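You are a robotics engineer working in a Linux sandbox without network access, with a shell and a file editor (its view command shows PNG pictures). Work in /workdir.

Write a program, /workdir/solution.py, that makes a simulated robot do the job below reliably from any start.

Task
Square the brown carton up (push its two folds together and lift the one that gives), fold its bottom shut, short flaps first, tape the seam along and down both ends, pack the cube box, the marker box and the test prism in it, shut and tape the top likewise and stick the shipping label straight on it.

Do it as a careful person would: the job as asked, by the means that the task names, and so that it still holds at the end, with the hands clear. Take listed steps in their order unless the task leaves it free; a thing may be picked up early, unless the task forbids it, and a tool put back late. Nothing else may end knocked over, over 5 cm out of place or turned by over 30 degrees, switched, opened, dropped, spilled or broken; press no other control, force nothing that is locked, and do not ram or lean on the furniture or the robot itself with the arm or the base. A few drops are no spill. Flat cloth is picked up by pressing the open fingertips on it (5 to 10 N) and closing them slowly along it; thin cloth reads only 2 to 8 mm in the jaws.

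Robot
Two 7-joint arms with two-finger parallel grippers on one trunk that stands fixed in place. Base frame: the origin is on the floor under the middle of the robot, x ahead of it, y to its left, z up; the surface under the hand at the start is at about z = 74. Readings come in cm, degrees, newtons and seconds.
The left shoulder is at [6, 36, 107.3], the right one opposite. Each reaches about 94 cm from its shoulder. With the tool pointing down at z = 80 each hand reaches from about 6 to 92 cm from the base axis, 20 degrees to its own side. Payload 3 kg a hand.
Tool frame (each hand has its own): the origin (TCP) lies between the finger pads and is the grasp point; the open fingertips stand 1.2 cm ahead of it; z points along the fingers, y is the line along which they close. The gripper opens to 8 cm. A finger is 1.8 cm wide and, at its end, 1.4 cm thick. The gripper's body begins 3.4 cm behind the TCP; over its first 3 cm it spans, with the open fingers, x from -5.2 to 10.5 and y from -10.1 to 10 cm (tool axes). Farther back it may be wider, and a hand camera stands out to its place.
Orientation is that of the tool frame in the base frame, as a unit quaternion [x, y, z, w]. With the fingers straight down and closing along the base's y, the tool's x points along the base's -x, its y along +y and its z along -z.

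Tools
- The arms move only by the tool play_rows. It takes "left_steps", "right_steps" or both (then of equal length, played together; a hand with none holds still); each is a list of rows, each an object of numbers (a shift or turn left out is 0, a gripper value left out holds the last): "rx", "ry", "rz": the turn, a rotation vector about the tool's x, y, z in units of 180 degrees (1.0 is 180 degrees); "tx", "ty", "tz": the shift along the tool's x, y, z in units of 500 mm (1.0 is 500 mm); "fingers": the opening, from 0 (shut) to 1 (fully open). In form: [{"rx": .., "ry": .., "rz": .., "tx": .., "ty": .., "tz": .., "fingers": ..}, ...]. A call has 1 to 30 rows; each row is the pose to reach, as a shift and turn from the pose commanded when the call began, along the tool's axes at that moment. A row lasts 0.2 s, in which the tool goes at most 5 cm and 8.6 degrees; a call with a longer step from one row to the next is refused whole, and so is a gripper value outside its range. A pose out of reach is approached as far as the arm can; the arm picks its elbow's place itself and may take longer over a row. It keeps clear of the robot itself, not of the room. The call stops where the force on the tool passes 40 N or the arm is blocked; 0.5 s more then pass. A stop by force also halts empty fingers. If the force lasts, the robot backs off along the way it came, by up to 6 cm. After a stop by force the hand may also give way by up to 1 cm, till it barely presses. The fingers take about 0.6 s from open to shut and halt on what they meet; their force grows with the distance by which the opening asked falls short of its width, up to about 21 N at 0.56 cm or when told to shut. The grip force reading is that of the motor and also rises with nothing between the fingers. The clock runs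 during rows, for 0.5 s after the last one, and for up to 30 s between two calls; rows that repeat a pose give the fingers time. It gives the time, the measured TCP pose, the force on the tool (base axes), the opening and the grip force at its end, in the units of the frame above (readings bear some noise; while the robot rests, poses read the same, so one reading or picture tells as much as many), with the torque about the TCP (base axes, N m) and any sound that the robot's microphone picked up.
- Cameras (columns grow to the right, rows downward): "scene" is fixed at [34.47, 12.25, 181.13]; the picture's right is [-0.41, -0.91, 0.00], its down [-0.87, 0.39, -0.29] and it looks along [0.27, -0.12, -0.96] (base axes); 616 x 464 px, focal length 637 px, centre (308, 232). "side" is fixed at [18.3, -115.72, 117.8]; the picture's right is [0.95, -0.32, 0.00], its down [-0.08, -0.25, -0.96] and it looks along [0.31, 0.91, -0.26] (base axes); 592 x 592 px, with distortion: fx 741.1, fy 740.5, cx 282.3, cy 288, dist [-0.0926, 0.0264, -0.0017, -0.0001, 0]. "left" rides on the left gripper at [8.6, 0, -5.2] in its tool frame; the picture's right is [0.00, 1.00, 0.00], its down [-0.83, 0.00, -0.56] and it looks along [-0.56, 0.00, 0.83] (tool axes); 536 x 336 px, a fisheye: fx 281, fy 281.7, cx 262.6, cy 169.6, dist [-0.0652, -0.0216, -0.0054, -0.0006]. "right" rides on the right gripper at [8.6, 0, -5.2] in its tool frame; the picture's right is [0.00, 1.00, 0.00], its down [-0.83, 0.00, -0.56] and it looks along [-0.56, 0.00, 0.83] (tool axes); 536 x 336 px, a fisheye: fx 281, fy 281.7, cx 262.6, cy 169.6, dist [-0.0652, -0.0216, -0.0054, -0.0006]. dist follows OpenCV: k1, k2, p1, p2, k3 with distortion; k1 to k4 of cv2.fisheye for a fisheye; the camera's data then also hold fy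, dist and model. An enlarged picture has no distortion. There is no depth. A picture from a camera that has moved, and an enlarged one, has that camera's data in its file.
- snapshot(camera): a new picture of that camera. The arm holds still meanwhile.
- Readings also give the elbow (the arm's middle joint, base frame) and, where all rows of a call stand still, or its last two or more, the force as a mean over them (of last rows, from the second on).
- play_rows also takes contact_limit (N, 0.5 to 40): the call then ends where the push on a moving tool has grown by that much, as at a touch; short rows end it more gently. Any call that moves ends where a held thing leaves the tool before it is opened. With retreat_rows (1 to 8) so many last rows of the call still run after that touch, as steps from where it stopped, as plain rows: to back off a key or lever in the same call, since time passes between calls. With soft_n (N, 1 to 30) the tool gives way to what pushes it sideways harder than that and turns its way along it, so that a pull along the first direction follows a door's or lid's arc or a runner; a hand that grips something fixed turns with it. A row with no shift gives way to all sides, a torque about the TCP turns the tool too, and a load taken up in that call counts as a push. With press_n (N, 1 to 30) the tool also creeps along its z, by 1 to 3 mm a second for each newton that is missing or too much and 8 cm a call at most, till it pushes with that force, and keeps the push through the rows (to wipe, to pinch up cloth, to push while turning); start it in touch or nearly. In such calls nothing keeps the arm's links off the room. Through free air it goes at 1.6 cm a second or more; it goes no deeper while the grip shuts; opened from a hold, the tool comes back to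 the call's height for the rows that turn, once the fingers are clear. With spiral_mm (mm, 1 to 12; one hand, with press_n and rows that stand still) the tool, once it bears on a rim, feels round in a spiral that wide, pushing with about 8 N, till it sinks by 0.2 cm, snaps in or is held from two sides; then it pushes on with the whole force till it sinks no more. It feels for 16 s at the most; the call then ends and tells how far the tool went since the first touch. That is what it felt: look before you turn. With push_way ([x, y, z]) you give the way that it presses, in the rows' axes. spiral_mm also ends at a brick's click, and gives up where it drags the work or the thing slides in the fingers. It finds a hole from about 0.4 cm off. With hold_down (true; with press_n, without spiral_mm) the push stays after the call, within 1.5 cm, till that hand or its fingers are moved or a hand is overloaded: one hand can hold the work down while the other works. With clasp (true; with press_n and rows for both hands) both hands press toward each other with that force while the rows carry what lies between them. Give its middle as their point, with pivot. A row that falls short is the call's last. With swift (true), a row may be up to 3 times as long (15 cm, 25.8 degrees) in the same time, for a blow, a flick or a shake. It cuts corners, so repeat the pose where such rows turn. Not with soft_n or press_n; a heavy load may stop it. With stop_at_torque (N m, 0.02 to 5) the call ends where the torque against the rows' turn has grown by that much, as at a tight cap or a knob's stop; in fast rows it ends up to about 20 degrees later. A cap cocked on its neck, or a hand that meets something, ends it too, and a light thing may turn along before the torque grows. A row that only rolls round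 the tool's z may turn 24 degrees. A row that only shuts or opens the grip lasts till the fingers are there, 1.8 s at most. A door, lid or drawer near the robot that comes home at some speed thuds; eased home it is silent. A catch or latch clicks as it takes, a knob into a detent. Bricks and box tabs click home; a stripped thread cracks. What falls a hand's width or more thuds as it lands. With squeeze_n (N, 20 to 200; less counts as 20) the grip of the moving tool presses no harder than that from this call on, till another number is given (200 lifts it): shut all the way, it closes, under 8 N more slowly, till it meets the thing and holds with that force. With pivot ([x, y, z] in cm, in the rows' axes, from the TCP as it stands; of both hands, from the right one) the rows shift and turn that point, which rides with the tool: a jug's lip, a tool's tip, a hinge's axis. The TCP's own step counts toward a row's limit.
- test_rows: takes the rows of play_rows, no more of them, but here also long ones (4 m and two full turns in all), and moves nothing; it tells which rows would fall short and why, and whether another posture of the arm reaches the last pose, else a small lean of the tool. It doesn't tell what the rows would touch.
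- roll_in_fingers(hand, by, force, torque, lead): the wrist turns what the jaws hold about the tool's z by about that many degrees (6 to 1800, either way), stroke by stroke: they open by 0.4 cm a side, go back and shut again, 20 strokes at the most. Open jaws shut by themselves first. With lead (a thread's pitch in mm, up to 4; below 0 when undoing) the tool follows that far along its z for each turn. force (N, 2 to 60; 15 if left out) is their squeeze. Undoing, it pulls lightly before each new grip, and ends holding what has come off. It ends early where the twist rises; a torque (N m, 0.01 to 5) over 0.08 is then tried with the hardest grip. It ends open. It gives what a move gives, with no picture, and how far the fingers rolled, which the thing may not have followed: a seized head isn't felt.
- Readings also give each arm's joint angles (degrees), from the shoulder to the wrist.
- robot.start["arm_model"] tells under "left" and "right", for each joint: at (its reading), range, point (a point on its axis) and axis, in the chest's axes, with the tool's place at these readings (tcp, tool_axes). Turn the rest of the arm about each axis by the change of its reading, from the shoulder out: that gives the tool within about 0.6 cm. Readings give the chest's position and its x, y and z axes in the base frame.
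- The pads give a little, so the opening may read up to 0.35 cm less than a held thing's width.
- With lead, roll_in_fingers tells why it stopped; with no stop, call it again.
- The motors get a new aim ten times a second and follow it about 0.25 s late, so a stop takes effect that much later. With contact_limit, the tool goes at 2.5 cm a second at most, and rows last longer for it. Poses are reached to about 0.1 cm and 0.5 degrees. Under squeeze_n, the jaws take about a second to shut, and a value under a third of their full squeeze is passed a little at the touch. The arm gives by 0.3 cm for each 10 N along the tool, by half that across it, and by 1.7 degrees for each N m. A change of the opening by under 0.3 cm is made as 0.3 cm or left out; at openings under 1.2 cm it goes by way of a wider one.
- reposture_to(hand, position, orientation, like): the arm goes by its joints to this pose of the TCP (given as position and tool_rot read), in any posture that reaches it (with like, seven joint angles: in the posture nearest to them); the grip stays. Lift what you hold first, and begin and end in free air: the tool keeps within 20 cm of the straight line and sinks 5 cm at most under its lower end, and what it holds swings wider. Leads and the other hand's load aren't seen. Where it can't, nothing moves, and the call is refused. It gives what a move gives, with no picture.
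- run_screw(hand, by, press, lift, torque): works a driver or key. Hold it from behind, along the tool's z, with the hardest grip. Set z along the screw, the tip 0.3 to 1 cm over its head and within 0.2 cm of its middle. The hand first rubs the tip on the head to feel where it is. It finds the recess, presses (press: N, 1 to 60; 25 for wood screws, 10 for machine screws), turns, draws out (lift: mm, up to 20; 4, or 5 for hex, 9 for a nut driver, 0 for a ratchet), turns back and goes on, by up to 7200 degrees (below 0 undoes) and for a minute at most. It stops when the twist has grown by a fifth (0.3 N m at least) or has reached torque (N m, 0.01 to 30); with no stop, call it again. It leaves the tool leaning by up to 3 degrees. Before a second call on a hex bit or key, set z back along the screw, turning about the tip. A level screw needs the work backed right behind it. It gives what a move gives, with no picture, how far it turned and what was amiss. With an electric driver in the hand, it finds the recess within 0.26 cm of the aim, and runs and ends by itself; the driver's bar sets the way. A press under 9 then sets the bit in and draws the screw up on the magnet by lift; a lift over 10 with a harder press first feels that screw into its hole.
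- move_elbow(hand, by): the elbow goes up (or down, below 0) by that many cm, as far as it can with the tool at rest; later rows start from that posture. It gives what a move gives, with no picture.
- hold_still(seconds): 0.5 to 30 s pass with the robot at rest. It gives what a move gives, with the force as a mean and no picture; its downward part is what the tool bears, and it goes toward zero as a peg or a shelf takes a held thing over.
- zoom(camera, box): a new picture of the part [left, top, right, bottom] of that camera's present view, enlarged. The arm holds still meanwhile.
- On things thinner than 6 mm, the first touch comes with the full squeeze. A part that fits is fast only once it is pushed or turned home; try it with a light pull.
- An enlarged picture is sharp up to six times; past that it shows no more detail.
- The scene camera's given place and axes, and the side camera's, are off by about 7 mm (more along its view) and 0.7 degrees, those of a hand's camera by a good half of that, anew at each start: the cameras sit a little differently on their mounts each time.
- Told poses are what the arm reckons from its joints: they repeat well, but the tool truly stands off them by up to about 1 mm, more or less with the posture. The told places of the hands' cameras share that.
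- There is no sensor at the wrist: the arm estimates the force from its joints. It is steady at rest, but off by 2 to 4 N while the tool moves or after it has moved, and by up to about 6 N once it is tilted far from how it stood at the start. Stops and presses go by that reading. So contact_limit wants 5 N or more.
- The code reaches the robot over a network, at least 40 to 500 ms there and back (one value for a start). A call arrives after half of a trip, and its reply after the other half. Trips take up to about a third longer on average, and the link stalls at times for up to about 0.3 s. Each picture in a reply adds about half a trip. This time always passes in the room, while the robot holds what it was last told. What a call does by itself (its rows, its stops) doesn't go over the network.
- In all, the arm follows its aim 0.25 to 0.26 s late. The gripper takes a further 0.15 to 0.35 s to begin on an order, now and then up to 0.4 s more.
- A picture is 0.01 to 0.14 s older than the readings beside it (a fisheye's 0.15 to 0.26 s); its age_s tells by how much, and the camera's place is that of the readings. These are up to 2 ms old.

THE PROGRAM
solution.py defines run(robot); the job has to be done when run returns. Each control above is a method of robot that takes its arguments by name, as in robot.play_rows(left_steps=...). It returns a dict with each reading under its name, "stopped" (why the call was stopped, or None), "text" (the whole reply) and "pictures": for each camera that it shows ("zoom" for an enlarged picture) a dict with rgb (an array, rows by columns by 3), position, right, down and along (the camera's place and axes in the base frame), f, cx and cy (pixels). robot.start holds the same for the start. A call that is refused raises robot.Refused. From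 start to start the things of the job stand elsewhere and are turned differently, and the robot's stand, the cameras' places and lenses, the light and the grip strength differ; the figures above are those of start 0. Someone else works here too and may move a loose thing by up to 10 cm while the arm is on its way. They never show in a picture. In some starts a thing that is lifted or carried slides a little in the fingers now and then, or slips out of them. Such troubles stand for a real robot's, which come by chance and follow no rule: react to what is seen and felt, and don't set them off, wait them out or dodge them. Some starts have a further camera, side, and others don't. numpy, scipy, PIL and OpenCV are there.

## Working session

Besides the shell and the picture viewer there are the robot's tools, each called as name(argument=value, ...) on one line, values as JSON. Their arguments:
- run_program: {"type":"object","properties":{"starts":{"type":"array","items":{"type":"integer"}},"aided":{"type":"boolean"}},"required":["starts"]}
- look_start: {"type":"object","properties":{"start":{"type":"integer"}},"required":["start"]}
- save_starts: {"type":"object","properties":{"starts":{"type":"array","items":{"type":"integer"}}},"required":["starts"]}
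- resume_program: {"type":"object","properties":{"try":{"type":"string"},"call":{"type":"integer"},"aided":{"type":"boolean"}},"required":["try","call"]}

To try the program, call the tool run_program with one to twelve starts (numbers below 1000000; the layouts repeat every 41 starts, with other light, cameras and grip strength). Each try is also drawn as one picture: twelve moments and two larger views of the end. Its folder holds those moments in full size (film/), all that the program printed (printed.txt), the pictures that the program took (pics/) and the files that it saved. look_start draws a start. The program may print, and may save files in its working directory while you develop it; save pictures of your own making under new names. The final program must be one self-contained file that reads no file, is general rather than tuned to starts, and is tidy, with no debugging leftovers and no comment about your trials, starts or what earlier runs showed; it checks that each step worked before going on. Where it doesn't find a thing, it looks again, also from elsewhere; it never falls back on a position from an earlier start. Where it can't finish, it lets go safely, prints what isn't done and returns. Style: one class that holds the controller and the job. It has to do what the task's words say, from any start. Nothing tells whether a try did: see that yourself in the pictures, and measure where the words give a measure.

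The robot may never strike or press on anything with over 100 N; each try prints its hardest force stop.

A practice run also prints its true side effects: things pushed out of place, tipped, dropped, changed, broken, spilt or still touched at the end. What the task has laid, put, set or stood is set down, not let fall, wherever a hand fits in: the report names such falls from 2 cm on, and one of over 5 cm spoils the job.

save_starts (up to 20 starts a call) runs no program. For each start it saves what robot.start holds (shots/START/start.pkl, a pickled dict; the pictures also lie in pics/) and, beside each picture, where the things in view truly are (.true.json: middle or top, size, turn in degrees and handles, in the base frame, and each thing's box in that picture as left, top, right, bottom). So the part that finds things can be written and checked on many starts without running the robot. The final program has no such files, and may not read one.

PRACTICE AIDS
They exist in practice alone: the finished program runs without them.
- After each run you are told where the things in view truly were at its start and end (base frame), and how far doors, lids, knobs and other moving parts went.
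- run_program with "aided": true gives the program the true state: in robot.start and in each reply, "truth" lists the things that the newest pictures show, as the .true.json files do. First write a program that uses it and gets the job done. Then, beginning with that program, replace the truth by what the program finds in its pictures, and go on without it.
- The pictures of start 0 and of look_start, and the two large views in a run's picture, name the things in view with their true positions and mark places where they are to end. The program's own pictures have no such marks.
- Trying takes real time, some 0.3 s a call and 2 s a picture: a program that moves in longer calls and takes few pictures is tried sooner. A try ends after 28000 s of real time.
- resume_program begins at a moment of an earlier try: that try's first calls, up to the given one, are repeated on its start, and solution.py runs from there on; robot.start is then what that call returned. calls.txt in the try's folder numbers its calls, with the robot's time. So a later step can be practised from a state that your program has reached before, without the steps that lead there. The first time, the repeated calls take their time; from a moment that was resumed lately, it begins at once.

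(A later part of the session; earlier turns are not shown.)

```bash
cd /workdir; cat src/e_square.py src/f_fold.py
```

```text
    # ------------------------------------------------------------ making room

    def footprint_gap(self, spot, low, high, boxes):
        """Least gap between a rectangle about a place on the table and the boxes."""
        grid = np.stack(np.meshgrid(np.linspace(low[0], high[0], 14), np.linspace(low[1], high[1], 10), [1.0]), -1)
        points = spot.at + grid.reshape(-1, 3) @ spot.axes.T
        return min(distance_to(points, box).min() for box in boxes)

    def choose_stations(self):
        """Where the carton is folded, taped and packed, and where it lies to be stood up: in easy reach, clear of all else."""
        boxes = self.boxes("carton")

        def working_cost(spot):
            x, y, _ = spot.at
            crowd = 16.5 - min(distance_to(spot.at + Z, box) for box in boxes)
            home = 16 - min(distance_to(spot.at + Z, box) for box in gun_boxes(self.gun_home))
            behind = 23 - (self.leaflet.at - spot.at) @ self.leaflet.u if self.leaflet else 0
            return (max(crowd, 0) ** 2 + max(home, 0) ** 2 + max(behind, 0) ** 2 / 4 + max(self.near_edge + 14 - x, 0) ** 2 / 4
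                    + (x - 54) ** 2 / 60 + ((x - 54) / 7) ** 4 + (y + 13) ** 2 / 30)

        def lying_cost(spot):
            crowd = 19.5 - min(distance_to(spot + Z, box) for box in boxes)
            return max(crowd, 0) ** 2 + (spot[0] - 56) ** 2 / 40 + (spot[1] + 15) ** 2 / 60

        rows = self.near_edge + np.arange(12.5, 34, 1.5)
        self.station = min((place(x, y, STATION_YAW) for x in rows - 2 for y in range(-19, -4, 2)), key=working_cost)
        x, y, _ = min((vec(x, y, TABLE) for x in rows for y in range(-28, -9, 2)), key=lying_cost)
        self.lying_place = place(x, y, np.interp(x, (48, 66), (-5, -30)))

    def squaring_cost(self, flat, boxes):
        """How much the things about it are in the way of squaring the carton up at that place."""
        hands = [self.backstop(flat, 3), shifted(self.backstop(flat, 25), -1.5 * flat.u),
                 shifted(self.cradle(flat, 2), 2.7 * flat.u), self.cradle(flat, 25)]
        wall = flat.at + np.array([(-11.5 - h, v, h) for h in (3, 7.5) for v in np.linspace(-13, 13, 9)]) @ flat.axes.T
        gaps = (hand_gap(hands, boxes) - 1.2, self.footprint_gap(flat, (-11, -13.2), (27, 13.2), boxes) - 0.5,
                min(distance_to(wall, box).min() for box in boxes) - 1)
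        overhang = self.near_edge - 3 - min((flat.at + flat.axes @ (u, -13, 0))[0] for u in (-11, 27))
        return sum(min(gap, 0) ** 2 for gap in gaps) + max(overhang, 0) ** 2 / 10 + max(abs(flat.yaw + 82) - 24, 0) / 5

    def best_flat_place(self, boxes):
        """The place for the flat carton that costs least, with the way to it, and that cost."""
        now = self.carton
        middle = now.at + 8 * now.u

        def between(goal, share):
            yaw = now.yaw + (goal.yaw - now.yaw) * share
            return place(*(middle + (goal.at + 8 * goal.u - middle) * share - 8 * turn(Z, yaw)[:, 0])[:2], yaw)

        def cost(goal):
            return (self.squaring_cost(goal, boxes) + 0.15 + np.linalg.norm(goal.at + 8 * goal.u - middle) / 60
                    + abs(goal.yaw - now.yaw) / 200)

        goals = [place(x, y, yaw) for x in self.near_edge + np.arange(12, 32, 3) for y in range(-22, 1, 3) for yaw in range(-100, -55, 10)]
        ranked = sorted(((cost(goal), i) for i, goal in enumerate(goals)))[:25]
        options = [(self.squaring_cost(now, boxes), [])]
        for value, i in ranked:
            way = [between(goals[i], share) for share in np.linspace(0, 1, 7)[1:]]
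            swept = min(self.footprint_gap(spot, (-11, -13.2), (27, 13.2), boxes) for spot in way)
            options.append((value + max(-swept, 0) ** 2, way))
        return min(options, key=lambda option: option[0])

    def make_room(self):
        """Slide the tape gun aside, and the flat carton to a free place if the work needs that."""
        self.gun_home = self.gun
        self.slide_gun(place(np.clip(self.gun.at[0], self.near_edge + 8, 62), self.right_end + 9, 0))
        self.choose_stations()
        self.look_at_lying(2)
        for _ in range(3):
            way = self.best_flat_place(self.boxes("carton"))[1]
            if not way:
                return
            self.attempt(self.drag_flat, way)
            self.look_at_lying(2)
            if self.squaring_cost(self.carton, self.boxes("carton")) < 0.8:
                return

    def drag_flat(self, way):
        """Press both hands on the flat carton and take it along the way."""
        def hands(flat, height, cameras):
            return {hand: (flat.at + flat.u * along + Z * (height + TIP), frame(-Z, x=flat.axes @ camera), 4)
                    for hand, along, camera in zip(HANDS, (-5, 21), cameras)}

        def paths(cameras):
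            steps = [hands(self.carton, 12, cameras), *(hands(flat, 0.3, cameras) for flat in [self.carton, *way])]
            return {hand: [step[hand] for step in steps] for hand in HANDS}

        styles = sorted([(-Y, -Y), (-X, -Y), (-Y, X), (-X, X)],
                        key=lambda cameras: -min(1.0, hand_gap(sum(paths(cameras).values(), []), self.boxes("carton"))))
        cameras = styles[0]
        self.prepare(paths(cameras))
        self.move(**{hand: [pose] for hand, pose in hands(self.carton, 2, cameras).items()})
        self.move(step=0.5, **{hand: path[1:2] for hand, path in paths(cameras).items()})
        self.move(step=1.2, swing=4, **{hand: path[2:] for hand, path in paths(cameras).items()})
        self.withdraw(left=10 * Z, right=10 * Z)
        self.note_carton(way[-1], lying_shape(2))

    # ------------------------------------------------------------ squaring up

    @staticmethod
    def backstop(flat, lean):
        """The left fingertips on the table against the fold that stays down."""
        axes = frame(leaning(-flat.u, lean), x=-flat.u)
        return flat.at - flat.u * LENGTH / 2 + Z * (0.25 + 1.8 * sin(lean)) + axes @ (0.9, 0, -TIP), axes, 5

    @staticmethod
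    def cradle(flat, opening):
        """The outer right finger at the fold that lifts; from half way up, the inner one bears on the top wall."""
        axes = frame(leaning(flat.u, np.interp(opening, (45, 75), (22, 6.2))), y=-flat.u)
        push = np.interp(opening, (14, 45, 80, 95), (1.5, 0.15, 0.15, 0))
        press = np.interp(opening, (62, 78, 86, 105), (0, 0.6, 0.6, 0.15))
        tip = flat.at + flat.u * (LENGTH / 2 + WIDTH * cos(opening) - push) + Z * (0.1 + WIDTH * sin(opening) - press)
        return tip + axes @ (0, 2, -TIP), axes, 4

    def square_up(self):
        """Open the carton, and take it past square for long enough that it stays square."""
        for _ in range(5):
            if self.carton.opening > 84:
                return
            self.attempt(self.open_walls)
            self.note_carton(self.carton, lying_shape(90) + lying_shape(60))
            self.look_at_lying(88, 55, 20)
        if self.carton.opening < 78:
            raise RuntimeError("the carton does not stay square")

    def open_walls(self):
        flat = self.carton
        start = 2 if flat.opening < 5 else flat.opening
        first = np.linspace(start, 88, 28)
        beside = shifted(self.cradle(flat, start), flat.u * np.interp(start, (14, 45), (2.7, 1.4)) + Z * 0.6 * (start > 62))
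        right = [shifted(beside, 12 * Z), shifted(beside, 2 * Z), beside] + [self.cradle(flat, a) for a in (start, *first)]
        past = [self.cradle(flat, a) for a in np.linspace(88, 133, 16)]
        stop = [shifted(self.backstop(flat, np.interp(a, (14, 50), (3, 25))), -flat.u * np.interp(a, (78, 88), (0, 0.5)))
                for a in (start, *first)]
        outside = shifted(stop[0], -0.6 * flat.u)
        left = [shifted(outside, 12 * Z - 3 * flat.u), shifted(outside, 2 * Z - 0.5 * flat.u), outside] + stop
        away = [shifted(stop[-1], Z - flat.u), shifted(stop[-1], 5 * Z - 3 * flat.u),
                (stop[-1][0] + 22 * Z - 13 * flat.u, self.backstop(flat, 10)[1])]
        self.prepare({"left": left + away, "right": right + right[-1:] * 3 + past})
        self.move(left=left[:2], right=right[:2])
        self.move(step=0.6, left=left[2:3], right=right[2:3])
        self.move(step=0.4, left=left[3:4], right=right[3:4])
        self.move(step=1, left=left[4:], right=right[4:])
        self.move(step=2, left=away)
        self.move(step=1, right=past)
        self.wait(30)
        self.move(step=1, right=[shifted(self.cradle(flat, a), Z * np.interp(a, (92, 110), (0.55, 0))) for a in np.linspace(133, 88, 14)])
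        self.withdraw(right=7 * Z + flat.u)

    # ------------------------------------------------------------ moving the carton between both hands

    @staticmethod
    def clasp_paths(start, goal, roll, tilts):
        """Both hands' poses to take the carton to the goal between the pads of their outer fingers.

        They press the end walls under the upper edge; to roll the carton toward its y, at the corner toward its -y.
        """
        middle = np.vstack(start.shape[::3]).mean(0)
        hull = np.vstack(start.shape) - middle
        top = np.vstack(start.shape[::3])[:, 2].max() - middle[2]
        lean, spot = (24, vec(0, 1.4 - WIDTH / 2, top - 1.5)) if roll else (17, vec(0, 0, top - 1.6))
        paths = {}
        for hand, out, tilt, camera in zip(HANDS, (-X, X), tilts, (1, -1)):
            tool = turn(X, tilt) @ frame(leaning(out, lean), x=camera * Y)
            pad = tool @ (0, 4 * np.sign(tool[:, 1] @ out), TIP)

            def pose(share, lift, off):
                axes = turn(Z, start.yaw + wrap(goal.yaw - start.yaw) * share) @ turn(X, -roll * share)
                at = (start.at + start.axes @ middle) * (1 - share) ** 2 + goal.at * share * (2 - share)
                at[2] = TABLE - (hull @ axes.T)[:, 2].min() + lift
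                return at + axes @ (spot + out * (LENGTH / 2 + CARD + off) - pad), axes @ tool, 8

            paths[hand] = [shifted(pose(0, 0, 2), 7 * Z), pose(0, 0, 1.5), pose(0, 0, 0.7), pose(0, 0, -SQUEEZE), pose(0, 1, -SQUEEZE),
                           *(pose(share, 1, -SQUEEZE) for share in np.linspace(0, 1, 13)[1:]),
                           pose(1, 0, -SQUEEZE), pose(1, 0, 1.2), shifted(pose(1, 0, 2), 7 * Z)]
        return paths

    def clasp(self, goals, shape_then, roll, tilts):
        """Take the carton to whichever of the goals suits the arms best."""
        start = self.carton
        choices = [(goal, self.clasp_paths(start, goal, roll, pair)) for goal in goals for pair in tilts]
        goal, paths = choices[self.prepare(*(paths for _, paths in choices))]
        self.move(step=2, **stretch(paths, 0, 3))
        before = self.force("left") - self.force("right")
        self.move(step=0.3, rest=3, **stretch(paths, 3, 4))
        if (self.force("left") - self.force("right") - before) @ start.u > -6:
            raise Stopped("the hands did not meet the carton")
        self.move(step=1.2, swing=4, **stretch(paths, 4, -3))
        self.move(step=0.3, **stretch(paths, -3, -2))
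        self.move(step=0.6, rest=0, **stretch(paths, -2, -1))
        self.note_carton(place(*goal.at[:2], goal.yaw), shape_then)
        self.move(step=2.5, rest=0, **stretch(paths, -1, None))

    def standing_paths(self, far):
        """Ways for a hand that pinches the upper flap at the end toward -y to stand the carton on its other end."""
        lying, goal, half = self.carton, self.station, WIDTH / 2 + CARD
        middle = lying.at + Z * half + lying.u * WIDTH / 2 * cos(lying.opening)
        pinch = vec(WIDTH / 2 * cos(lying.opening), -11.3, half - CARD / 2)
        hull = cuboid((-11.4, -WALL / 2 - FLAP, -half), (11.4, hinge_height(far) - WALL / 2, half))

        def path(dip, camera):
            def pose(share, lift):
                axes = turn(Z, lying.yaw + wrap(goal.yaw - lying.yaw) * share ** 2) @ turn(X, -90 * min(1, share * 1.2))
                at = middle + (goal.at - middle) * share ** 2
                at[2] = TABLE - (hull @ axes.T)[:, 2].min() + lift
                return at + axes @ pinch, axes @ turn(X, -dip * max(0, 1 - share * 3)) @ frame(Y, x=camera)

            grasp = pose(0, 0)
            before = shifted(grasp, -5 * grasp[1][:, 2])
            return [shifted(before, 4 * Z), before, grasp,
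                    *(pose(share, 1.5 * min(1, share * 4)) for share in np.linspace(0, 1, 13)[1:]), pose(1, 0)]

        return [{"right": path(dip, camera)} for dip in (10, 22) for camera in (-X, X)]

    def pinch_and_stand(self, far):
        choices = self.standing_paths(far)
        poses = choices[self.prepare(*choices)]["right"]
        self.move(step=2, right=[(*pose, 4.5) for pose in poses[:3]])
        self.grip(right=0)
        if self.opening("right") > 0.05:
            self.move(step=1.5, swing=4, right=poses[3:-1])
            self.move(step=0.4, right=poses[-1:])
            self.note_carton(self.station, upright_shape(90, far, OPEN))
        self.grip(right=3)
        self.withdraw(right=-7 * self.aim["right"][1][:, 2])

    def stand_up(self, far):
        """Stand the lying carton at the station, on its end toward +y, whose flaps are as given."""
        for _ in range(5):
            if min(self.plan(**paths)[0] for paths in self.standing_paths(far)) > 5 and abs(self.carton.yaw - self.lying_place.yaw) > 8:
                self.attempt(self.clasp, [self.lying_place], self.carton.shape, 0, ((0, 0), (0, 25), (-20, 25)))
            else:
                self.attempt(self.pinch_and_stand, far)
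                if self.seen(self.look_at_upright, far, OPEN):
                    self.lower = far
                    return
            self.look_at_lying(90, far=far)
        raise RuntimeError("the carton could not be stood up")

    def turn_over(self):
        """Lay the carton on its side, taped end away from the right hand, and stand it on that end."""
        for _ in range(3):
            x, y, _ = self.station.at
            goals = [place(min(x, max(58, self.near_edge + 13)), min(y, -14), yaw) for yaw in (-35, -50, -68)]
            self.attempt(self.clasp, goals, lying_shape(90, SHUT), 90, ((25, 78),))
            if self.seen(self.look_at_lying, 90, far=SHUT):
                return self.stand_up(SHUT)
            self.look_at_upright(OPEN, SHUT)
        raise RuntimeError("the carton could not be turned over")
    # ------------------------------------------------------------ folding flaps

    def hinge(self):
        """The middle between the folds of the upper long flaps."""
        return self.carton.at + Z * hinge_height(self.lower)

    def at_long_flaps(self, path, leans):
        """Bring a hand to each long flap, with the leans that suit the arms best; gives their paths."""
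        choices = [{"left": path(2, left), "right": path(0, right)} for left, right in leans]
        return choices[self.prepare(*choices)]

    def splay(self):
        """Bend both long flaps outward, so that the hands can get at the short ones and into the carton."""
        carton, hinge = self.carton, self.hinge()

        def path(flap, leans):
            side = carton.v * (flap - 1)

            def pose(angle, reach=6.5, inset=0.0):
                lean = np.interp(angle, (10, 60), leans)
                axes = frame(leaning(side, lean), x=side)
                inset += (FLAP - reach) * sin(max(lean - angle, 0))
                tip = hinge + side * (WIDTH / 2 + reach * sin(angle) - inset) + Z * reach * cos(angle)
                return tip - axes @ (0.9, 0, TIP), axes, 0

            start = pose(0, inset=0.7)
            return [shifted(start, -7 * start[1][:, 2]), start, *(pose(a) for a in np.linspace(0, 90, 13)),
                    *(pose(a, 6.5 + (90 - a) / 25) for a in np.linspace(80, 20, 6)), shifted(pose(20), 8 * Z)]

        paths = self.at_long_flaps(path, (((0, 0), (20, 0)), ((0, -15), (20, 0))))
        self.move(step=1.5, **stretch(paths, 0, 2))
        self.move(step=1, **stretch(paths, 2, 15))
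        self.move(step=1.5, **stretch(paths, 15, None))
        self.note_carton(carton, upright_shape(90, self.lower, (-50, 0, -50, 0)))
        self.look_at_upright(self.lower, (-47, 0, -47, 0))

    def fold_short_flap(self, end, upright=True):
        """Take the flap at that end (1 or -1) down by its edge; then pinch it toward its wall, so that it stays level."""
        carton = self.carton
        inward, axes = -end * carton.u, frame(-Z, x=-carton.v)
        hinge = self.hinge() - CARD * Z - inward * LENGTH / 2 + carton.v * 2

        def pose(angle, reach, offset, opening=0.0, press=0.15):
            way, face = inward * sin(angle) + Z * cos(angle), Z * sin(angle) - inward * cos(angle)
            return hinge + way * reach + face * CARD + inward * (offset - opening / 2) + Z * (TIP - press), axes, opening

        def by_edge(angle):
            if angle > 90:
                return pose(angle, SHORT_FLAP - 2, 1.4)
            return pose(angle, SHORT_FLAP, -0.6, press=np.interp(angle, (25, 60), (0.35, 0.15)))

        def by_face(angle):
            if angle < 90:
                return pose(angle, 5.8, -1.4, 6.5)
            return pose(angle, 4.4, 0, np.interp(angle, (132, 150), (6.5, 2.8)))

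        above = [shifted(by_edge(0), 7 * Z), shifted(by_edge(0), 1.5 * Z)]
        first = [by_edge(a) for a in (*range(0, 121, 6), *range(110, 50, -10))] + [shifted(by_edge(60), 1.5 * Z)]
        second = [by_face(a) for a in (*range(50, 131, 5), *range(132, 151, 3))]
        back = second[-8::-2] + [shifted(second[0], 10 * Z)]
        if upright:
            self.prepare({"right": above + first + second + back})
            self.move(step=2, right=above)
            self.move(step=0.4, right=first[:1])
            self.move(step=0.9, right=first[1:] + [shifted(first[-1], Z)])
        else:
            self.prepare({"right": back[::-1] + back})
        self.move(step=2, right=[shifted(second[0], 3 * Z)])
        self.move(step=0.9, right=second)
        self.wait(8)
        self.grip(right=6.5)
        self.move(step=1.5, right=back)

    def fold_short_flaps(self):
        self.fold_short_flap(1)
        self.look_at_upright(self.lower, (-45, 88, -45, 0))
        self.fold_short_flap(-1)
        self.look_at_upright(self.lower, (-45, 88, -45, 88))

    def fold_long_flaps(self):
        """Sweep both long flaps in at once, each hand at a flap's edge."""
        carton, hinge = self.carton, self.hinge()

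        def path(flap, leans):
            side, splayed = carton.v * (flap - 1), carton.flaps[flap]

            def pose(angle, off=0.0):
                axes = frame(leaning(side, np.interp(angle, (-45, -10, 0, 20, 45), (leans[0], 0, 0, 0.65 * leans[1], leans[1]))), x=side)
                way, face = Z * cos(angle) - side * sin(angle), side * cos(angle) + Z * sin(angle)
                root = hinge + side * (WIDTH / 2 + off) + face * CARD - way * np.interp(angle, (-47, -20), (0, 0.15))
                if angle <= 0:
                    return root + way * FLAP + axes @ (0.9, 0, 1.5 - TIP), axes, 0
                edge = 0.9 * np.clip(axes[:, 0] @ face * 8, -1, 1)
                return root + way * np.interp(angle, (20, 60), (6.5, 4.7)) + axes @ (edge, 0, -TIP), axes, 0

            angles = np.linspace(splayed, 0, 10).tolist() + list(range(5, 86, 5))
            return [shifted(pose(splayed, 1.5), 8 * Z), pose(splayed, 1.5), *map(pose, angles),
                    *map(pose, (60, 45, 30)), shifted(pose(30), 8 * Z + 5 * side)]

        paths = self.at_long_flaps(path, (((0, 30), (0, 35)), ((0, 15), (0, 45)), ((-10, 5), (0, 50))))
        self.move(step=2, **stretch(paths, 0, 2))
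        self.move(step=1, **stretch(paths, 2, -4))
        self.wait(10)
        self.move(step=1.5, **stretch(paths, -4, None))
        self.look_at_upright(self.lower, (50, 88, 50, 88))

    def swivel(self, yaw):
        """Turn the standing carton on the spot, between the open fingers of both hands at its end walls."""
        carton, hinge = self.carton, self.hinge()

        def path(end):
            def pose(turned, off):
                out = end * turn(Z, turned)[:, 0]
                axes = frame(leaning(out, 22), x=out)
                return hinge - 2 * Z + out * (LENGTH / 2 + CARD + off) - axes @ (-0.9, 0, TIP), axes, 8

            return [shifted(pose(carton.yaw, 4), 9 * Z), pose(carton.yaw, 1.5), *(pose(a, -0.15) for a in np.linspace(carton.yaw, yaw, 9)),
                    pose(yaw, 1.5), shifted(pose(yaw, 4), 9 * Z)]

        paths = {"left": path(-1), "right": path(1)}
        self.prepare(paths)
        self.move(step=2, **stretch(paths, 0, 2))
        self.move(step=0.6, **stretch(paths, 2, -1))
        self.note_carton(place(*carton.at[:2], yaw), carton.shape)
        self.move(step=2, **stretch(paths, -1, None))
```

```bash
cd /workdir; cat src/g_tape.py src/h_pack.py src/y_run.py; cat mk aid.py vt.py mont.py ex1.py ex2.py
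```

```text
    # ------------------------------------------------------------ the tape gun

    @staticmethod
    def at_gun(gun):
        """The tool's pose when it holds the gun that lies at that place."""
        return gun.at + GUN_LEVEL * Z + gun.axes @ GUN_GRIP[0], gun.axes @ GUN_GRIP[1]

    def look_at_gun(self):
        """Find the lying gun from above it."""
        above = self.at_gun(self.gun)
        self.prepare({"right": [shifted(above, 22 * Z), shifted(above, 10 * Z), above]})
        self.wait(0.5)
        gun = self.find_gun([self.picture("right")]) or self.find_gun(self.lookout_views(self.gun.at))
        if gun is None:
            raise RuntimeError("the tape gun is not to be seen")
        self.note_gun(gun)
        return gun

    def grasp_gun(self, then):
        """Take the lying gun by its handle; of the lists of moves that then(gun) offers, gives the one that suits best."""
        for _ in range(3):
            gun = self.look_at_gun()
            grasp, choices = self.at_gun(gun), then(gun)
            down = [(*shifted(grasp, 12 * Z), 5.5), (*grasp, 5.5)]
            best = self.prepare(*(joined({"right": down}, *moves) for moves in choices))
            if not self.try_move(step=2, right=down):
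                self.grip(right=0)
                if abs(self.opening("right") - 2.15) < 0.4:
                    self.gun_grip = GUN_GRIP
                    return choices[best]
            self.grip(right=5.5)
            self.withdraw(right=10 * Z)
        raise RuntimeError("the tape gun could not be taken")

    def release_gun(self, gun):
        self.grip(right=5.5)
        self.carry("right")
        self.note_gun(gun)
        self.withdraw(right=12 * Z)

    def slide_gun(self, goal):
        slide, = self.grasp_gun(lambda _: [[{"right": [self.at_gun(goal)]}]])
        self.move(step=2, swing=4, **slide)
        self.release_gun(goal)

    def raising(self, gun, spot, by, delay):
        """The tool's poses that stand the lying gun on its nose, which slides on the table to the spot and bears it meanwhile."""
        nose = vec(ROLLER[0] + 1.1, ROLLER[1], -GUN_LEVEL)
        start, poses = gun.at + gun.axes @ (*nose[:2], 0), []
        for share in np.linspace(0, 1, 17):
            pitch = share ** delay
            axes = turn(Z, gun.yaw + by * share) @ turn(Y, 90 * pitch)
            at = start + (vec(*spot, TABLE) - start) * share + Z * (0.1 * (share > 0) + 3 * max(0, pitch - 0.6))
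            poses.append((at + axes @ (self.gun_grip[0] - nose), axes @ self.gun_grip[1]))
        return poses + [shifted(poses[-1], 18 * Z)]

    def take_gun(self):
        """Take the gun up, nose down; gives the poses by which it went."""
        def then(gun):
            by = (self.carton.yaw - 90 - gun.yaw) % 360
            ways = [self.raising(gun, (gun.at[0] + ahead, y), turn_by, delay)
                    for ahead, y in ((12, -47), (18, self.right_end + 12)) for turn_by, delay in ((by - 360, 2), (by - 360, 1), (by, 1))]
            return [[{"right": way}] for way in ways if hand_gap(way, self.boxes("tape gun")) > 1]

        way = self.grasp_gun(then)[0]["right"]
        self.move(step=2, swing=5, right=way)
        self.carry("right", "tape gun", gun_balls(self.gun_grip))
        return way, self.joints("right")

    def lay_gun_down(self, way, posture):
        self.travel(right=posture)
        self.move(step=1.5, right=way[-2:-1])
        self.move(step=2, swing=5, right=way[-2::-1])
        self.release_gun(self.gun)

    def roller_at(self, along, height, tilt):
        """The tool's pose with the roller that far along the seam and over the top; tilt leans the handle forward."""
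        way = -self.carton.u
        x, y = -Z * cos(tilt) - way * sin(tilt), Z * sin(tilt) - way * cos(tilt)
        axes = np.column_stack([x, y, np.cross(x, y)])
        roller = self.hinge() + way * along + Z * (CARD + height)
        return roller + axes @ (self.gun_grip[0] - ROLLER), axes @ self.gun_grip[1]

    def straddle(self, along, height, opening):
        """The left fingertips over both long flaps, that far along the seam."""
        way = -self.carton.u
        return self.hinge() + way * along + Z * (CARD + height + TIP), frame(leaning(way, 5), x=way), opening

    def taping_parts(self, sink=0.0, firm=0.0):
        """The moves of a pass of tape, by name.

        `sink` is how much lower than reckoned the roller meets the top, `firm` how much deeper it aims into the card.
        """
        r, edge = ROLLER_RADIUS, LENGTH / 2 + CARD
        wall, top, first, second = edge + r, r - 0.4 - firm / 3, -edge - r + 0.9 + firm, edge + r - 1.15 - firm

        def gun(*points):
            return {"right": [self.roller_at(along, height - sink, tilt) for along, height, tilt in points]}

        def hold(*points):
            return {"left": [self.straddle(*point) for point in points]}

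        def aside(height, out):
            u, v = self.carton.u, self.carton.v
            axes = turn(v, -45) @ frame(leaning(v, 36), x=v)
            corner = axes @ (0.9, 1.4 * np.sign(-axes[2, 1]), TIP)
            return self.hinge() - 8 * u + v * (7 + out) + Z * (CARD + height) - corner, axes, 0

        return {
            "above": {**hold((9.3, 10, 7.5)), **gun((-wall - 5, 6, 0))},
            "close": hold((9.3, 5, 7.5), (9.3, 2, 7.5), (9.3, 0.3, 5)),
            "hold": hold((9.3, -0.8, 5)),
            "lower": gun((-wall - 3, -3, -30), (-wall - 1.2, -5.8, -47)),
            "first end": gun((first, -5.8, -47), (first, -0.5, -47), (-wall + 0.7, r + 0.6, -47)),
            "over": gun((-wall + 1, r + 0.7, -3), (-10.4, r + 0.7, -3)),
            "touch": gun((-10.4, r - 1.2, -3)),
            "first half": gun((-10.4, top, -3), (0.5, top, -3)),
            "change": {"left": [self.straddle(10.5, 3, 5), shifted(self.straddle(15, 5, 0), 10 * self.carton.v), aside(4, 4), aside(1, 0)]},
            "steady": {"left": [aside(-1.05, 0)]},
            "second half": gun((0.5, top, -3), (10, top, -3)),
            "round": gun((11, r - 0.3, 3), *((edge + (r - 0.5) * sin(a), (r - 0.5) * cos(a), a * 76 / 90) for a in (30, 60, 90))),
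            "second end": gun((second, -0.5, 76), (second, -5.3, 76)),
            "cut": gun((wall - 0.6, -5, 60), (wall - 0.6, -4.5, 42), (wall - 0.3, -4.5, 34)),
            "leave": gun((wall + 3, -4, 34), (wall + 6, 6, 20)),
            "let go": {"left": [aside(4, 3), aside(12, 6)]},
        }

    def roll_on(self, name, sink, back):
        """Lay a stretch of tape; unless the tape is heard to run, go back by those moves and press harder."""
        for firm in (0, 0.5, 1):
            self.sounds.clear()
            self.move(step=0.55, swing=4, **self.taping_parts(sink, firm)[name])
            if "rip" in self.sounds:
                return
            self.move(step=1, swing=4, right=[self.roller_at(along, height - sink, tilt) for along, height, tilt in back])
        raise RuntimeError(f"the tape does not take on the {name}")

    def lay_tape(self):
        """One pass: up the first end, along the seam and down the other end, where the tape is cut."""
        parts, wall, clear = self.taping_parts(), LENGTH / 2 + CARD + ROLLER_RADIUS + 1, ROLLER_RADIUS + 0.5

        def play(*moves):
            for name, step in moves:
                self.move(step=step, swing=4, **parts[name])

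        self.prepare(joined(*parts.values()))
        play(("close", 0.8), ("hold", 0.4), ("lower", 1.5))
        self.roll_on("first end", 0, [(-wall, clear, -47), (-wall, -5.8, -47)])
        play(("over", 0.6))
        self.try_move(step=0.12, rest=0, options={"contact_limit": 7}, **parts["touch"])
        sink = self.roller_at(-10.4, ROLLER_RADIUS - 0.2, -3)[0][2] - self.pose("right")[0][2]
        parts = self.taping_parts(sink)
        play(("hold", 0.4))
        self.roll_on("first half", sink, [(0.5, clear, -3), (-10.4, clear, -3)])
        play(("change", 2), ("steady", 0.4))
        self.roll_on("second half", sink, [(10, clear, -3), (0.5, clear, -3)])
        play(("round", 0.6))
        self.roll_on("second end", sink, [(wall, -5.3, 76), (wall, 0, 76)])
        play(("cut", 0.5), ("leave", 1.5), ("let go", 2))

    def face_gun_arm(self):
        """Turn the seam across the right arm's reach, which is the only way that the arm can follow it."""
        for _ in range(3):
            yaw = heading(self.carton.at - self.arm["right"].point[1]) - 96
            if abs(yaw - self.carton.yaw) < 4:
                return
            self.attempt(self.swivel, yaw)
            self.look_at_upright(self.lower, (50, 88, 50, 88))

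    def tape(self):
        way = self.take_gun()
        self.lay_tape()
        self.lay_gun_down(*way)
        self.note_carton(self.carton, upright_shape(90, self.lower, SHUT))
        self.look_at_upright(self.lower, SHUT)


    # ------------------------------------------------------------ packing

    def at_item(self, name, end):
        """The tool's pose when it holds the item, with the camera raised over that end (1 or -1) of it."""
        item = self.items[name]
        return item.at + Z * PACKING[name].grip, frame(leaning(-end * item.u, PACKING_LEAN), x=end * item.u)

    def in_carton(self, along, height, roll=0.0):
        """The tool's pose in the carton: the camera over the near long wall, the wrist clear of the short flap.

        A roll swings the fingers toward the near end.
        """
        carton = self.carton
        away = turn(Z, -12) @ carton.v
        return (carton.at + carton.u * along - 0.7 * carton.v + Z * height,
                turn(away, roll) @ frame(leaning(away, PACKING_LEAN), x=-away))

    def look_for_item(self, name):
        """Search the left part of the table from several places."""
        for x, y in ((0, 14), (0, 30), (16, 22), (0, -5)):
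            axes = frame(leaning(X, 15), x=-X)
            self.prepare({"left": [(vec(max(self.near_edge + 14, 50) + x, y, TABLE + 34), axes)]})
            self.wait(0.5)
            item = self.find_item([self.picture("left")], name)
            if item:
                return self.note_item(name, item)
        raise Unseen(f"the {name} is not to be seen")

    def hover_over_item(self, name):
        """Bring the left hand over the item, as it lies now; gives the pose that takes it."""
        for _ in range(5):
            if name not in self.items:
                self.look_for_item(name)
            before = self.items[name]
            ends = sorted((1, -1), key=lambda end: -hand_gap([self.at_item(name, end)], self.boxes(name)))
            ends = ends[:1] + [end for end in ends[1:] if hand_gap([self.at_item(name, end)], self.boxes(name)) > 0.5]
            camera = before.u * ends[self.prepare(*({"left": [shifted(self.at_item(name, end), h * Z) for h in (13, 0)]} for end in ends))]
            self.wait(0.5)
            item = self.find_item([self.picture("left")], name)
            if item is None:
                del self.items[name]
                continue
            self.note_item(name, item)
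            if np.linalg.norm(item.at - before.at) < 2 and abs(wrap(item.yaw - before.yaw, 180)) < 15:
                return self.at_item(name, np.sign(item.u @ camera))
        raise Stopped(f"the {name} does not lie still")

    def take_item(self, name):
        length, width = ITEMS[name][:2]
        grasp = self.hover_over_item(name)
        self.move(step=2.5, left=[(*shifted(grasp, 5 * Z), min(width + 3, 8))])
        self.move(step=0.5, options={"contact_limit": 10}, left=[grasp])
        self.grip(left=0)
        if not -0.8 < self.opening("left") - width < 0.4:
            self.grip(left=8)
            raise Stopped(f"the {name} is not in the hand")
        along = grasp[1].T @ self.items.pop(name).u
        self.carry("left", name, [(along * length * share, 3) for share in (-0.3, 0, 0.3)])
        self.withdraw(left=14 * Z)

    def stow_item(self, name):
        """Set the held item down in the carton; one that goes to the end is then pushed on, to make room for the fingers."""
        spot, carton = PACKING[name], self.carton
        height = spot.floor + spot.grip * cos(spot.roll) + ITEMS[name][1] / 2 * sin(spot.roll) + 0.2
        path = [self.in_carton(0, 26), self.in_carton(0, 14), self.in_carton(0, height + 3),
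                self.in_carton(spot.along, height + 1.5, spot.roll), self.in_carton(spot.along, height, spot.roll)]
        push = [self.in_carton(0, 6.5), self.in_carton(1.7, 6, -13), self.in_carton(1.7, 3.5, -13), self.in_carton(0.4, 3.4)]
        self.things["carton"] = [slab(solid) for solid in standing_at(carton.shape[::3] + carton.shape[2::3], *carton.at[:2], carton.yaw)]
        self.prepare({"left": path + push * (spot.roll > 0)})
        self.move(step=0.5, swing=3, options={"contact_limit": 15}, left=path[1:-1])
        self.try_move(step=0.3, options={"contact_limit": 8}, left=path[-1:])
        self.grip(left=ITEMS[name][1] + 0.9)
        self.carry("left")
        self.move(step=1, swing=4, left=path[:1:-1])
        if spot.roll:
            self.move(step=1, swing=4, left=[(*pose, 0) for pose in push[:2]])
            self.try_move(step=0.4, options={"contact_limit": 8}, left=push[2:3])
            self.move(step=0.4, swing=2, left=[(*push[3], 2)] + [(*push[3], opening) for opening in range(3, 9)])
            self.grip(left=6)
        self.move(step=2, left=path[1::-1])

    def pack(self):
        for name in PACKING:
            self.take_item(name)
            self.stow_item(name)
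            self.look_at_upright(self.lower, (-45, 0, -45, 0))
    # ------------------------------------------------------------ the job

    def steps(self):
        return [("survey", self.survey), ("room", self.make_room), ("square", self.square_up), ("stand", lambda: self.stand_up(OPEN)),
                ("splay", self.splay), ("short", self.fold_short_flaps), ("long", self.fold_long_flaps),
                ("swivel", self.face_gun_arm), ("tape", self.tape), ("turn", self.turn_over), ("splay2", self.splay),
                ("pack", self.pack), ("short2", self.fold_short_flaps), ("long2", self.fold_long_flaps),
                ("swivel2", self.face_gun_arm), ("tape2", self.tape)]

    def run(self):
        for name, step in self.steps():
            step()


def run(robot):
    CartonJob(robot).run()
#!/usr/bin/env python
"""./mk [first=STAGE] [last=STAGE] [from=RUNDIR:STAGE] [quiet] [final] [extra.py]"""
import sys,glob,base64,pickle,types
o=dict(a.split('=') if '=' in a else (a,1) for a in sys.argv[1:])
src=''.join(open(f).read() for f in sorted(glob.glob('/workdir/src/*.py')))
if 'final' not in o:
    st=None
    if 'from' in o:
        d,s=o['from'].split(':'); d=glob.glob(f'/workdir/runs/{d}*')[0]; S=pickle.load(open(f'{d}/state_{s}.pkl','rb'))
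        for c in S['camera'].values(): c.rgb=c.rgb*0
        import zlib
        st=base64.b64encode(zlib.compress(pickle.dumps(S))).decode(); print('resume',d.split('/')[-1],'call',S['ncall'])
    src+=open('/workdir/aid.py').read().replace('base64.b64decode(STATE)','__import__("zlib").decompress(base64.b64decode(STATE))')
    src+=f'\nFIRST,LAST,STATE,LOUD,LOUDPLAN={o.get("first")!r},{o.get("last")!r},{st!r},{"quiet" not in o},{"plans" in o}\n'
    for k in o:
        if k.endswith('.py'): src+=open('/workdir/'+k).read()
compile(src,'solution.py','exec'); open('/workdir/solution.py','w').write(src)


# ================================================================ development wrapper
import pickle, base64, traceback, time as _time
np.set_printoptions(precision=1, suppress=True, linewidth=200)


class Aid(CartonJob):
    def setup(self):
        self.T, self.ncall, self.saved, self.stage = {}, getattr(self, "ncall", 0), [], ""
        self.sounds = []
        for arm in self.arm.values():
            if len(arm.link) == 36:
                arm.link, arm.radius = np.insert(arm.link, 14, 4), np.insert(arm.radius, 14, 5.4)
                arm.ball = np.insert(arm.ball, 14, arm.point[4] - 4.3 * arm.axis[5], axis=0)
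                arm.ball[10], arm.radius[10] = arm.point[4] - 8.5 * arm.axis[5], 5.3

    def call(self, control, **a):
        try:
            r = CartonJob.call(self, control, **a)
        except self.robot.Refused as e:
            self.say("REFUSED %s %s %s: %s" % (control, a.get("hand"), np.round(a.get("like", 0)), str(e)[:200]), LOUDPLAN); raise
        self.ncall += 1
        for t in r.get("truth") or []:
            self.T[t["name"].replace("brown carton ", "")] = dict(t, n=self.ncall)
        skip = ("stops so far", "stopped in", "time", "left_", "right_", "chest", "left joints", "right joints")
        extra = [l for l in r["text"].split("\n") if not l.startswith(skip)]
        if control in ("play_rows", "reposture_to", "hold_still"):
            line = "%d %s t%.0f " % (self.ncall, control[:4], r["time"]) + " ".join(
                "%s%s F%s g%.2f q%s" % (h[0], self.pose(h)[0], self.force(h), self.opening(h), self.joints(h).round().astype(int)) for h in HANDS)
            LOG.write(line + (" !%s %s" % (r["stopped"], extra) if r["stopped"] or extra else "") + "\n"); LOG.flush()
            if r["stopped"] or [e for e in extra if "heard" not in e]:
                self.say("! %d %s %s" % (self.ncall, r["stopped"], " ".join(extra)[:160]))
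        return r

    def say(self, text, loud=True):
        LOG.write("## " + text + "\n"); LOG.flush()
        if loud: print(text)

    def develop(self, hand, picture):
        view = CartonJob.develop(self, hand, picture)
        self.saved.append((self.ncall, self.stage, hand, picture, {k: v for k, v in self.now.items() if k not in ("pictures", "truth")},
                           {k: t for k, t in self.T.items() if t["n"] == self.ncall}))
        return view

    def plan(self, keep=(), **paths):
        cost, traces = CartonJob.plan(self, keep, **paths)
        self.costs = getattr(self, "costs", []) + [cost]
        self.say("plan %s %.1f %s" % (list(paths), cost, [t[0].round().astype(int) for t in traces.values()]), False)
        return cost, traces

    def prepare(self, *choices, keep=()):
        self.costs = []
        try:
            return CartonJob.prepare(self, *choices, keep=keep)
        finally:
            if min(self.costs) > 12: self.say("costs %s" % np.minimum(self.costs, 999).round().astype(int), LOUDPLAN)

    def true_carton(self):
        T = {k: t for k, t in self.T.items() if t["n"] > self.ncall - 3}
        o = ""
        if "brown carton" in T: t = T["brown carton"]; o += "C%s y%.0f t%d " % (t["centre"], t["yaw"], t["tilt"])
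        if "inside" in T: o += "I%s " % T["inside"]["top"]
        o += "w%s " % [T[k + " wall"]["now"] for k in ("left", "right") if k + " wall" in T][:1]
        for e in ("bottom", "top"):
            o += e[0] + ",".join("%.0f" % T[k]["now"] if k in T else "-" for k in (s + " " + e + " flap" for s in ("front", "right", "back", "left"))) + " "
        return o

    def look_at_carton(self, *a, **k):
        try:
            c = CartonJob.look_at_carton(self, *a, **k)
        except RuntimeError:
            self.say("LOST " + self.true_carton()); raise
        self.say("saw %s y%.1f o%.1f f%s s%.2f | %s" % (c.at[:2], c.yaw, c.opening, c.flaps.round(), c.score, self.true_carton()), LOUD)
        return c

    def find_item(self, views, name):
        f, t = CartonJob.find_item(self, views, name), self.T.get(name)
        if self.stage != "survey":
            self.say("item %s %s true %s" % (name, f and "%s y%.0f s%.2f" % (f.at[:2], f.yaw, f.score), t and (t["centre"], t["yaw"])), LOUD)
        return f

    def true_items(self):
        c = self.carton
        return " ".join("%s%s y%.0f t%s" % (n[:4], (vec(*t["centre"]) - c.at) @ c.axes, wrap(t["yaw"] - c.yaw, 180), t.get("tilt"))
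                        for n, t in self.T.items() if n in ITEMS and t["n"] > self.ncall - 3)

    def stow_item(self, name):
        CartonJob.stow_item(self, name)
        self.call("snapshot", camera="left"); self.say("in carton " + self.true_items(), LOUD)

    def survey(self):
        CartonJob.survey(self)
        o = "tab %.0f %.0f %.0f leaf %s cam %s %s" % (self.near_edge, self.left_end, self.right_end, self.leaflet and self.leaflet.at[:2],
                                                      self.camera["left"].error, self.camera["right"].error)
        for f, n, dy, per in [(self.carton, "brown carton", 0, 360), (self.gun, "red tape gun", 0, 360), (self.label, "shipping label", -90, 360)] + [
                (self.items.get(n), n, 90 * (n == "test prism"), 180) for n in ITEMS]:
            t = self.T.get(n)
            o += " %s:" % n[-6:] + ("NONE" if f is None else "-" if t is None else "%s%.0f" % (
                f.at[:2] - np.ravel(t.get("handles", t["centre"]))[:2], wrap(f.yaw - t["yaw"] - dy, per)))
        self.say(o, LOUD)

    def state(self):
        return {k: v for k, v in vars(self).items() if k not in ("robot", "now", "saved", "T")}

    def run(self):
        steps = self.steps(); names = [n for n, _ in steps]
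        try:
            for name, step in steps[names.index(FIRST) if FIRST else 0:names.index(LAST) + 1 if LAST else None]:
                self.stage = name; t0 = _time.process_time()
                step()
                pickle.dump(self.state(), open("state_%s.pkl" % name, "wb"))
                self.say("== %s call %d t %.0f cpu %.0f" % (name, self.ncall, self.now["time"], _time.process_time() - t0), LOUD)
        except Exception as e:
            self.say("FAILED in %s call %d: %s" % (self.stage, self.ncall, traceback.format_exc()[-420:] if not isinstance(e, RuntimeError) else e))
            LOG.write(traceback.format_exc()); LOG.flush()
            pickle.dump(self.state(), open("state_failed.pkl", "wb"))
        pickle.dump(self.saved, open("views.pkl", "wb"))


def run(robot):
    global LOG
    LOG = open("log.txt", "w")
    if STATE:
        job = Aid.__new__(Aid); vars(job).update(pickle.loads(base64.b64decode(STATE))); job.robot, job.now = robot, robot.start
    else:
        job = Aid(robot)
    job.setup()
    job.run()
"""offline harness for survey pictures"""
import pickle,glob,time,numpy as np,cv2
from mont import mont
np.set_printoptions(precision=2,suppress=True,linewidth=170)
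src=''.join(open(f).read() for f in sorted(glob.glob('/workdir/src/*.py')))
exec(compile(src,'job','exec'),globals())
class R0:
    def __init__(s,n): s.start=pickle.load(open(f'/workdir/shots/{n%41 if n%41<40 else 0}/start.pkl','rb'))
def survey(n):
    d=pickle.load(open(f'/workdir/runs/038_start{n}/survey.pkl','rb')); j=CartonJob(R0(n)); V=[]
    for h,p,T,r in d: j.now=r; V.append(j.develop(h,p))
    return j,V,d[-1][2]
def show(view,solids=None,mask=None):
    im=view.rgb[:,:,::-1].copy(); im[view.hidden>.5]//=2
    if mask is not None: cv2.drawContours(im,cv2.findContours(np.uint8(mask),cv2.RETR_LIST,cv2.CHAIN_APPROX_NONE)[0],-1,(255,0,255),1)
    if solids is not None:
        for p in outline(view,solids)[1]: cv2.circle(im,np.int32(p+.5).tolist(),0,(0,255,0),-1)
    return im
def load(run,stage,left=None,right=None):
    S=pickle.load(open(glob.glob(f'/workdir/runs/{run}*')[0]+f'/state_{stage}.pkl','rb')); j=CartonJob.__new__(CartonJob); vars(j).update(S)
    j.now={}; J=CartonJob(R0(0)); j.columns=J.columns; j.arm=J.arm
    for h,q in (('left',left),('right',right)):
        setq(j,h,j.arm[h].zero if q is None else q)
    return j
def setq(j,h,q):
    q=np.array(q,float); p,R=tool_pose(j.arm[h],q); j.now[h+'_joint angles']=q; j.now[h+'_position']=p; j.now[h+'_tool_rot']=Rotation.from_matrix(R).as_quat(); j.now[h+'_grip_width']=4; j.aim[h]=(p,R)
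def why(j,tr):
    o=''
    for h,t in tr.items():
        arm=j.arm[h]; m=np.minimum(t-arm.limits[:,0],arm.limits[:,1]-t); g=j.room_gap(h,t,LINK_BALLS)
        o+=f"{h[0]}{t[0].round().astype(int).tolist()} margin {m.min():.0f}(j{m.min(0).argmin()+1}) gap {g.min():.1f}@{g.argmin()} sp {np.abs(np.diff(t,axis=0)).max():.0f} | "
    if len(tr)==2:
        G=ball_gap(arm_balls(j.arm['left'],tr['left']),j.arm['left'].radius,arm_balls(j.arm['right'],tr['right']),j.arm['right'].radius); G[:,LINK_BALLS:,LINK_BALLS:]=99
        i=np.unravel_index(G.argmin(),G.shape); o+=f'mutual {G.min():.1f} at {[int(a) for a in i]} of {len(G)}'
    return o
import sys, cv2, numpy as np
import os
if __name__=="__main__" and os.path.exists(sys.argv[1]): os.remove(sys.argv[1])
def mont(files, cols, out, w=None, labels=None):
    ims=[cv2.imread(f) if isinstance(f,str) else f for f in files]
    h0,w0=ims[0].shape[:2]
    w=w or w0; h=int(h0*w/w0)
    o=[]
    for i,im in enumerate(ims):
        s=min(w/im.shape[1],h/im.shape[0])
        r=cv2.resize(im,(int(im.shape[1]*s),int(im.shape[0]*s)),interpolation=cv2.INTER_AREA if s<1 else cv2.INTER_CUBIC)
        c=np.zeros((h,w,3),np.uint8); c[:r.shape[0],:r.shape[1]]=r
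        l=labels[i] if labels else (files[i][-28:] if isinstance(files[i],str) else str(i))
        cv2.putText(c,l,(3,14),0,0.45,(0,0,0),3);cv2.putText(c,l,(3,14),0,0.45,(0,255,255),1)
        o.append(c)
    while len(o)%cols: o.append(np.zeros_like(o[0]))
    cv2.imwrite(out,np.vstack([np.hstack(o[i:i+cols]) for i in range(0,len(o),cols)]))
if __name__=='__main__':
    mont(sys.argv[4:],int(sys.argv[2]),sys.argv[1],int(sys.argv[3]))

def _tape(self):
    sink = 0.24; r = ROLLER_RADIUS; wall = LENGTH / 2 + CARD + r
    parts = self.taping_parts(sink)
    self.aim["right"] = parts["first half"]["right"][-1][:2]; self.aim["left"] = parts["steady"]["left"][-1][:2]
    way = -self.carton.u
    def go(a, h, t, step=0.5, cams=()):
        self.move(step=step, swing=3, rest=3, right=[self.roller_at(a, h - sink, t)])
        F = self.force("right"); T = vec(*self.now["right_torque"]); heard = [l for l in self.now["text"].split("\n") if "heard" in l]
        print("%.2f %.2f %.0f Fw %.1f Fz %.1f T %.2f g%.2f L%s" % (a, h, t, F @ way, F[2], T @ self.carton.v, self.opening("right"), self.force("left")), heard)
        for c in cams: self.call("snapshot", camera=c)
    self.withdraw(0.3, left=-0.3 * Z)
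    go(10, r - .4, -3, 0.6)
    e = LENGTH / 2 + CARD
    go(11, r - .1, 5); go(wall - .5, r - .5, 40); go(wall, 0, 72)
    for h in (-.5, -2, -3.5, -5.6): go(wall - 1.5, h, 72)
    for t, o in ((55, -.8), (45, -.7), (40, -.6), (35, -.3)): go(wall + o, -5.6, t)
    for o in (4, 10): go(wall + o, -5.3 + o / 2, 30, 1.5)
    self.move(step=1.5, left=parts["leave"]["left"])
    self.carry("right", "tape gun", gun_balls(self.gun_grip))
    go(wall + 6, 12, 15, 2); go(-14, 8, 0, 3)
    self.travel(left=self.lookout_posture("left", self.station.at))
    self.picture("left", self.hinge() + way * 11 - 3 * Z, 9)
Aid.tape = _tape

SLOWN, SLOWCAMS = 9, ("side",)
def _f(self):
    self.fold_short_flap(1)
Aid.fold_short_flaps = _f
```

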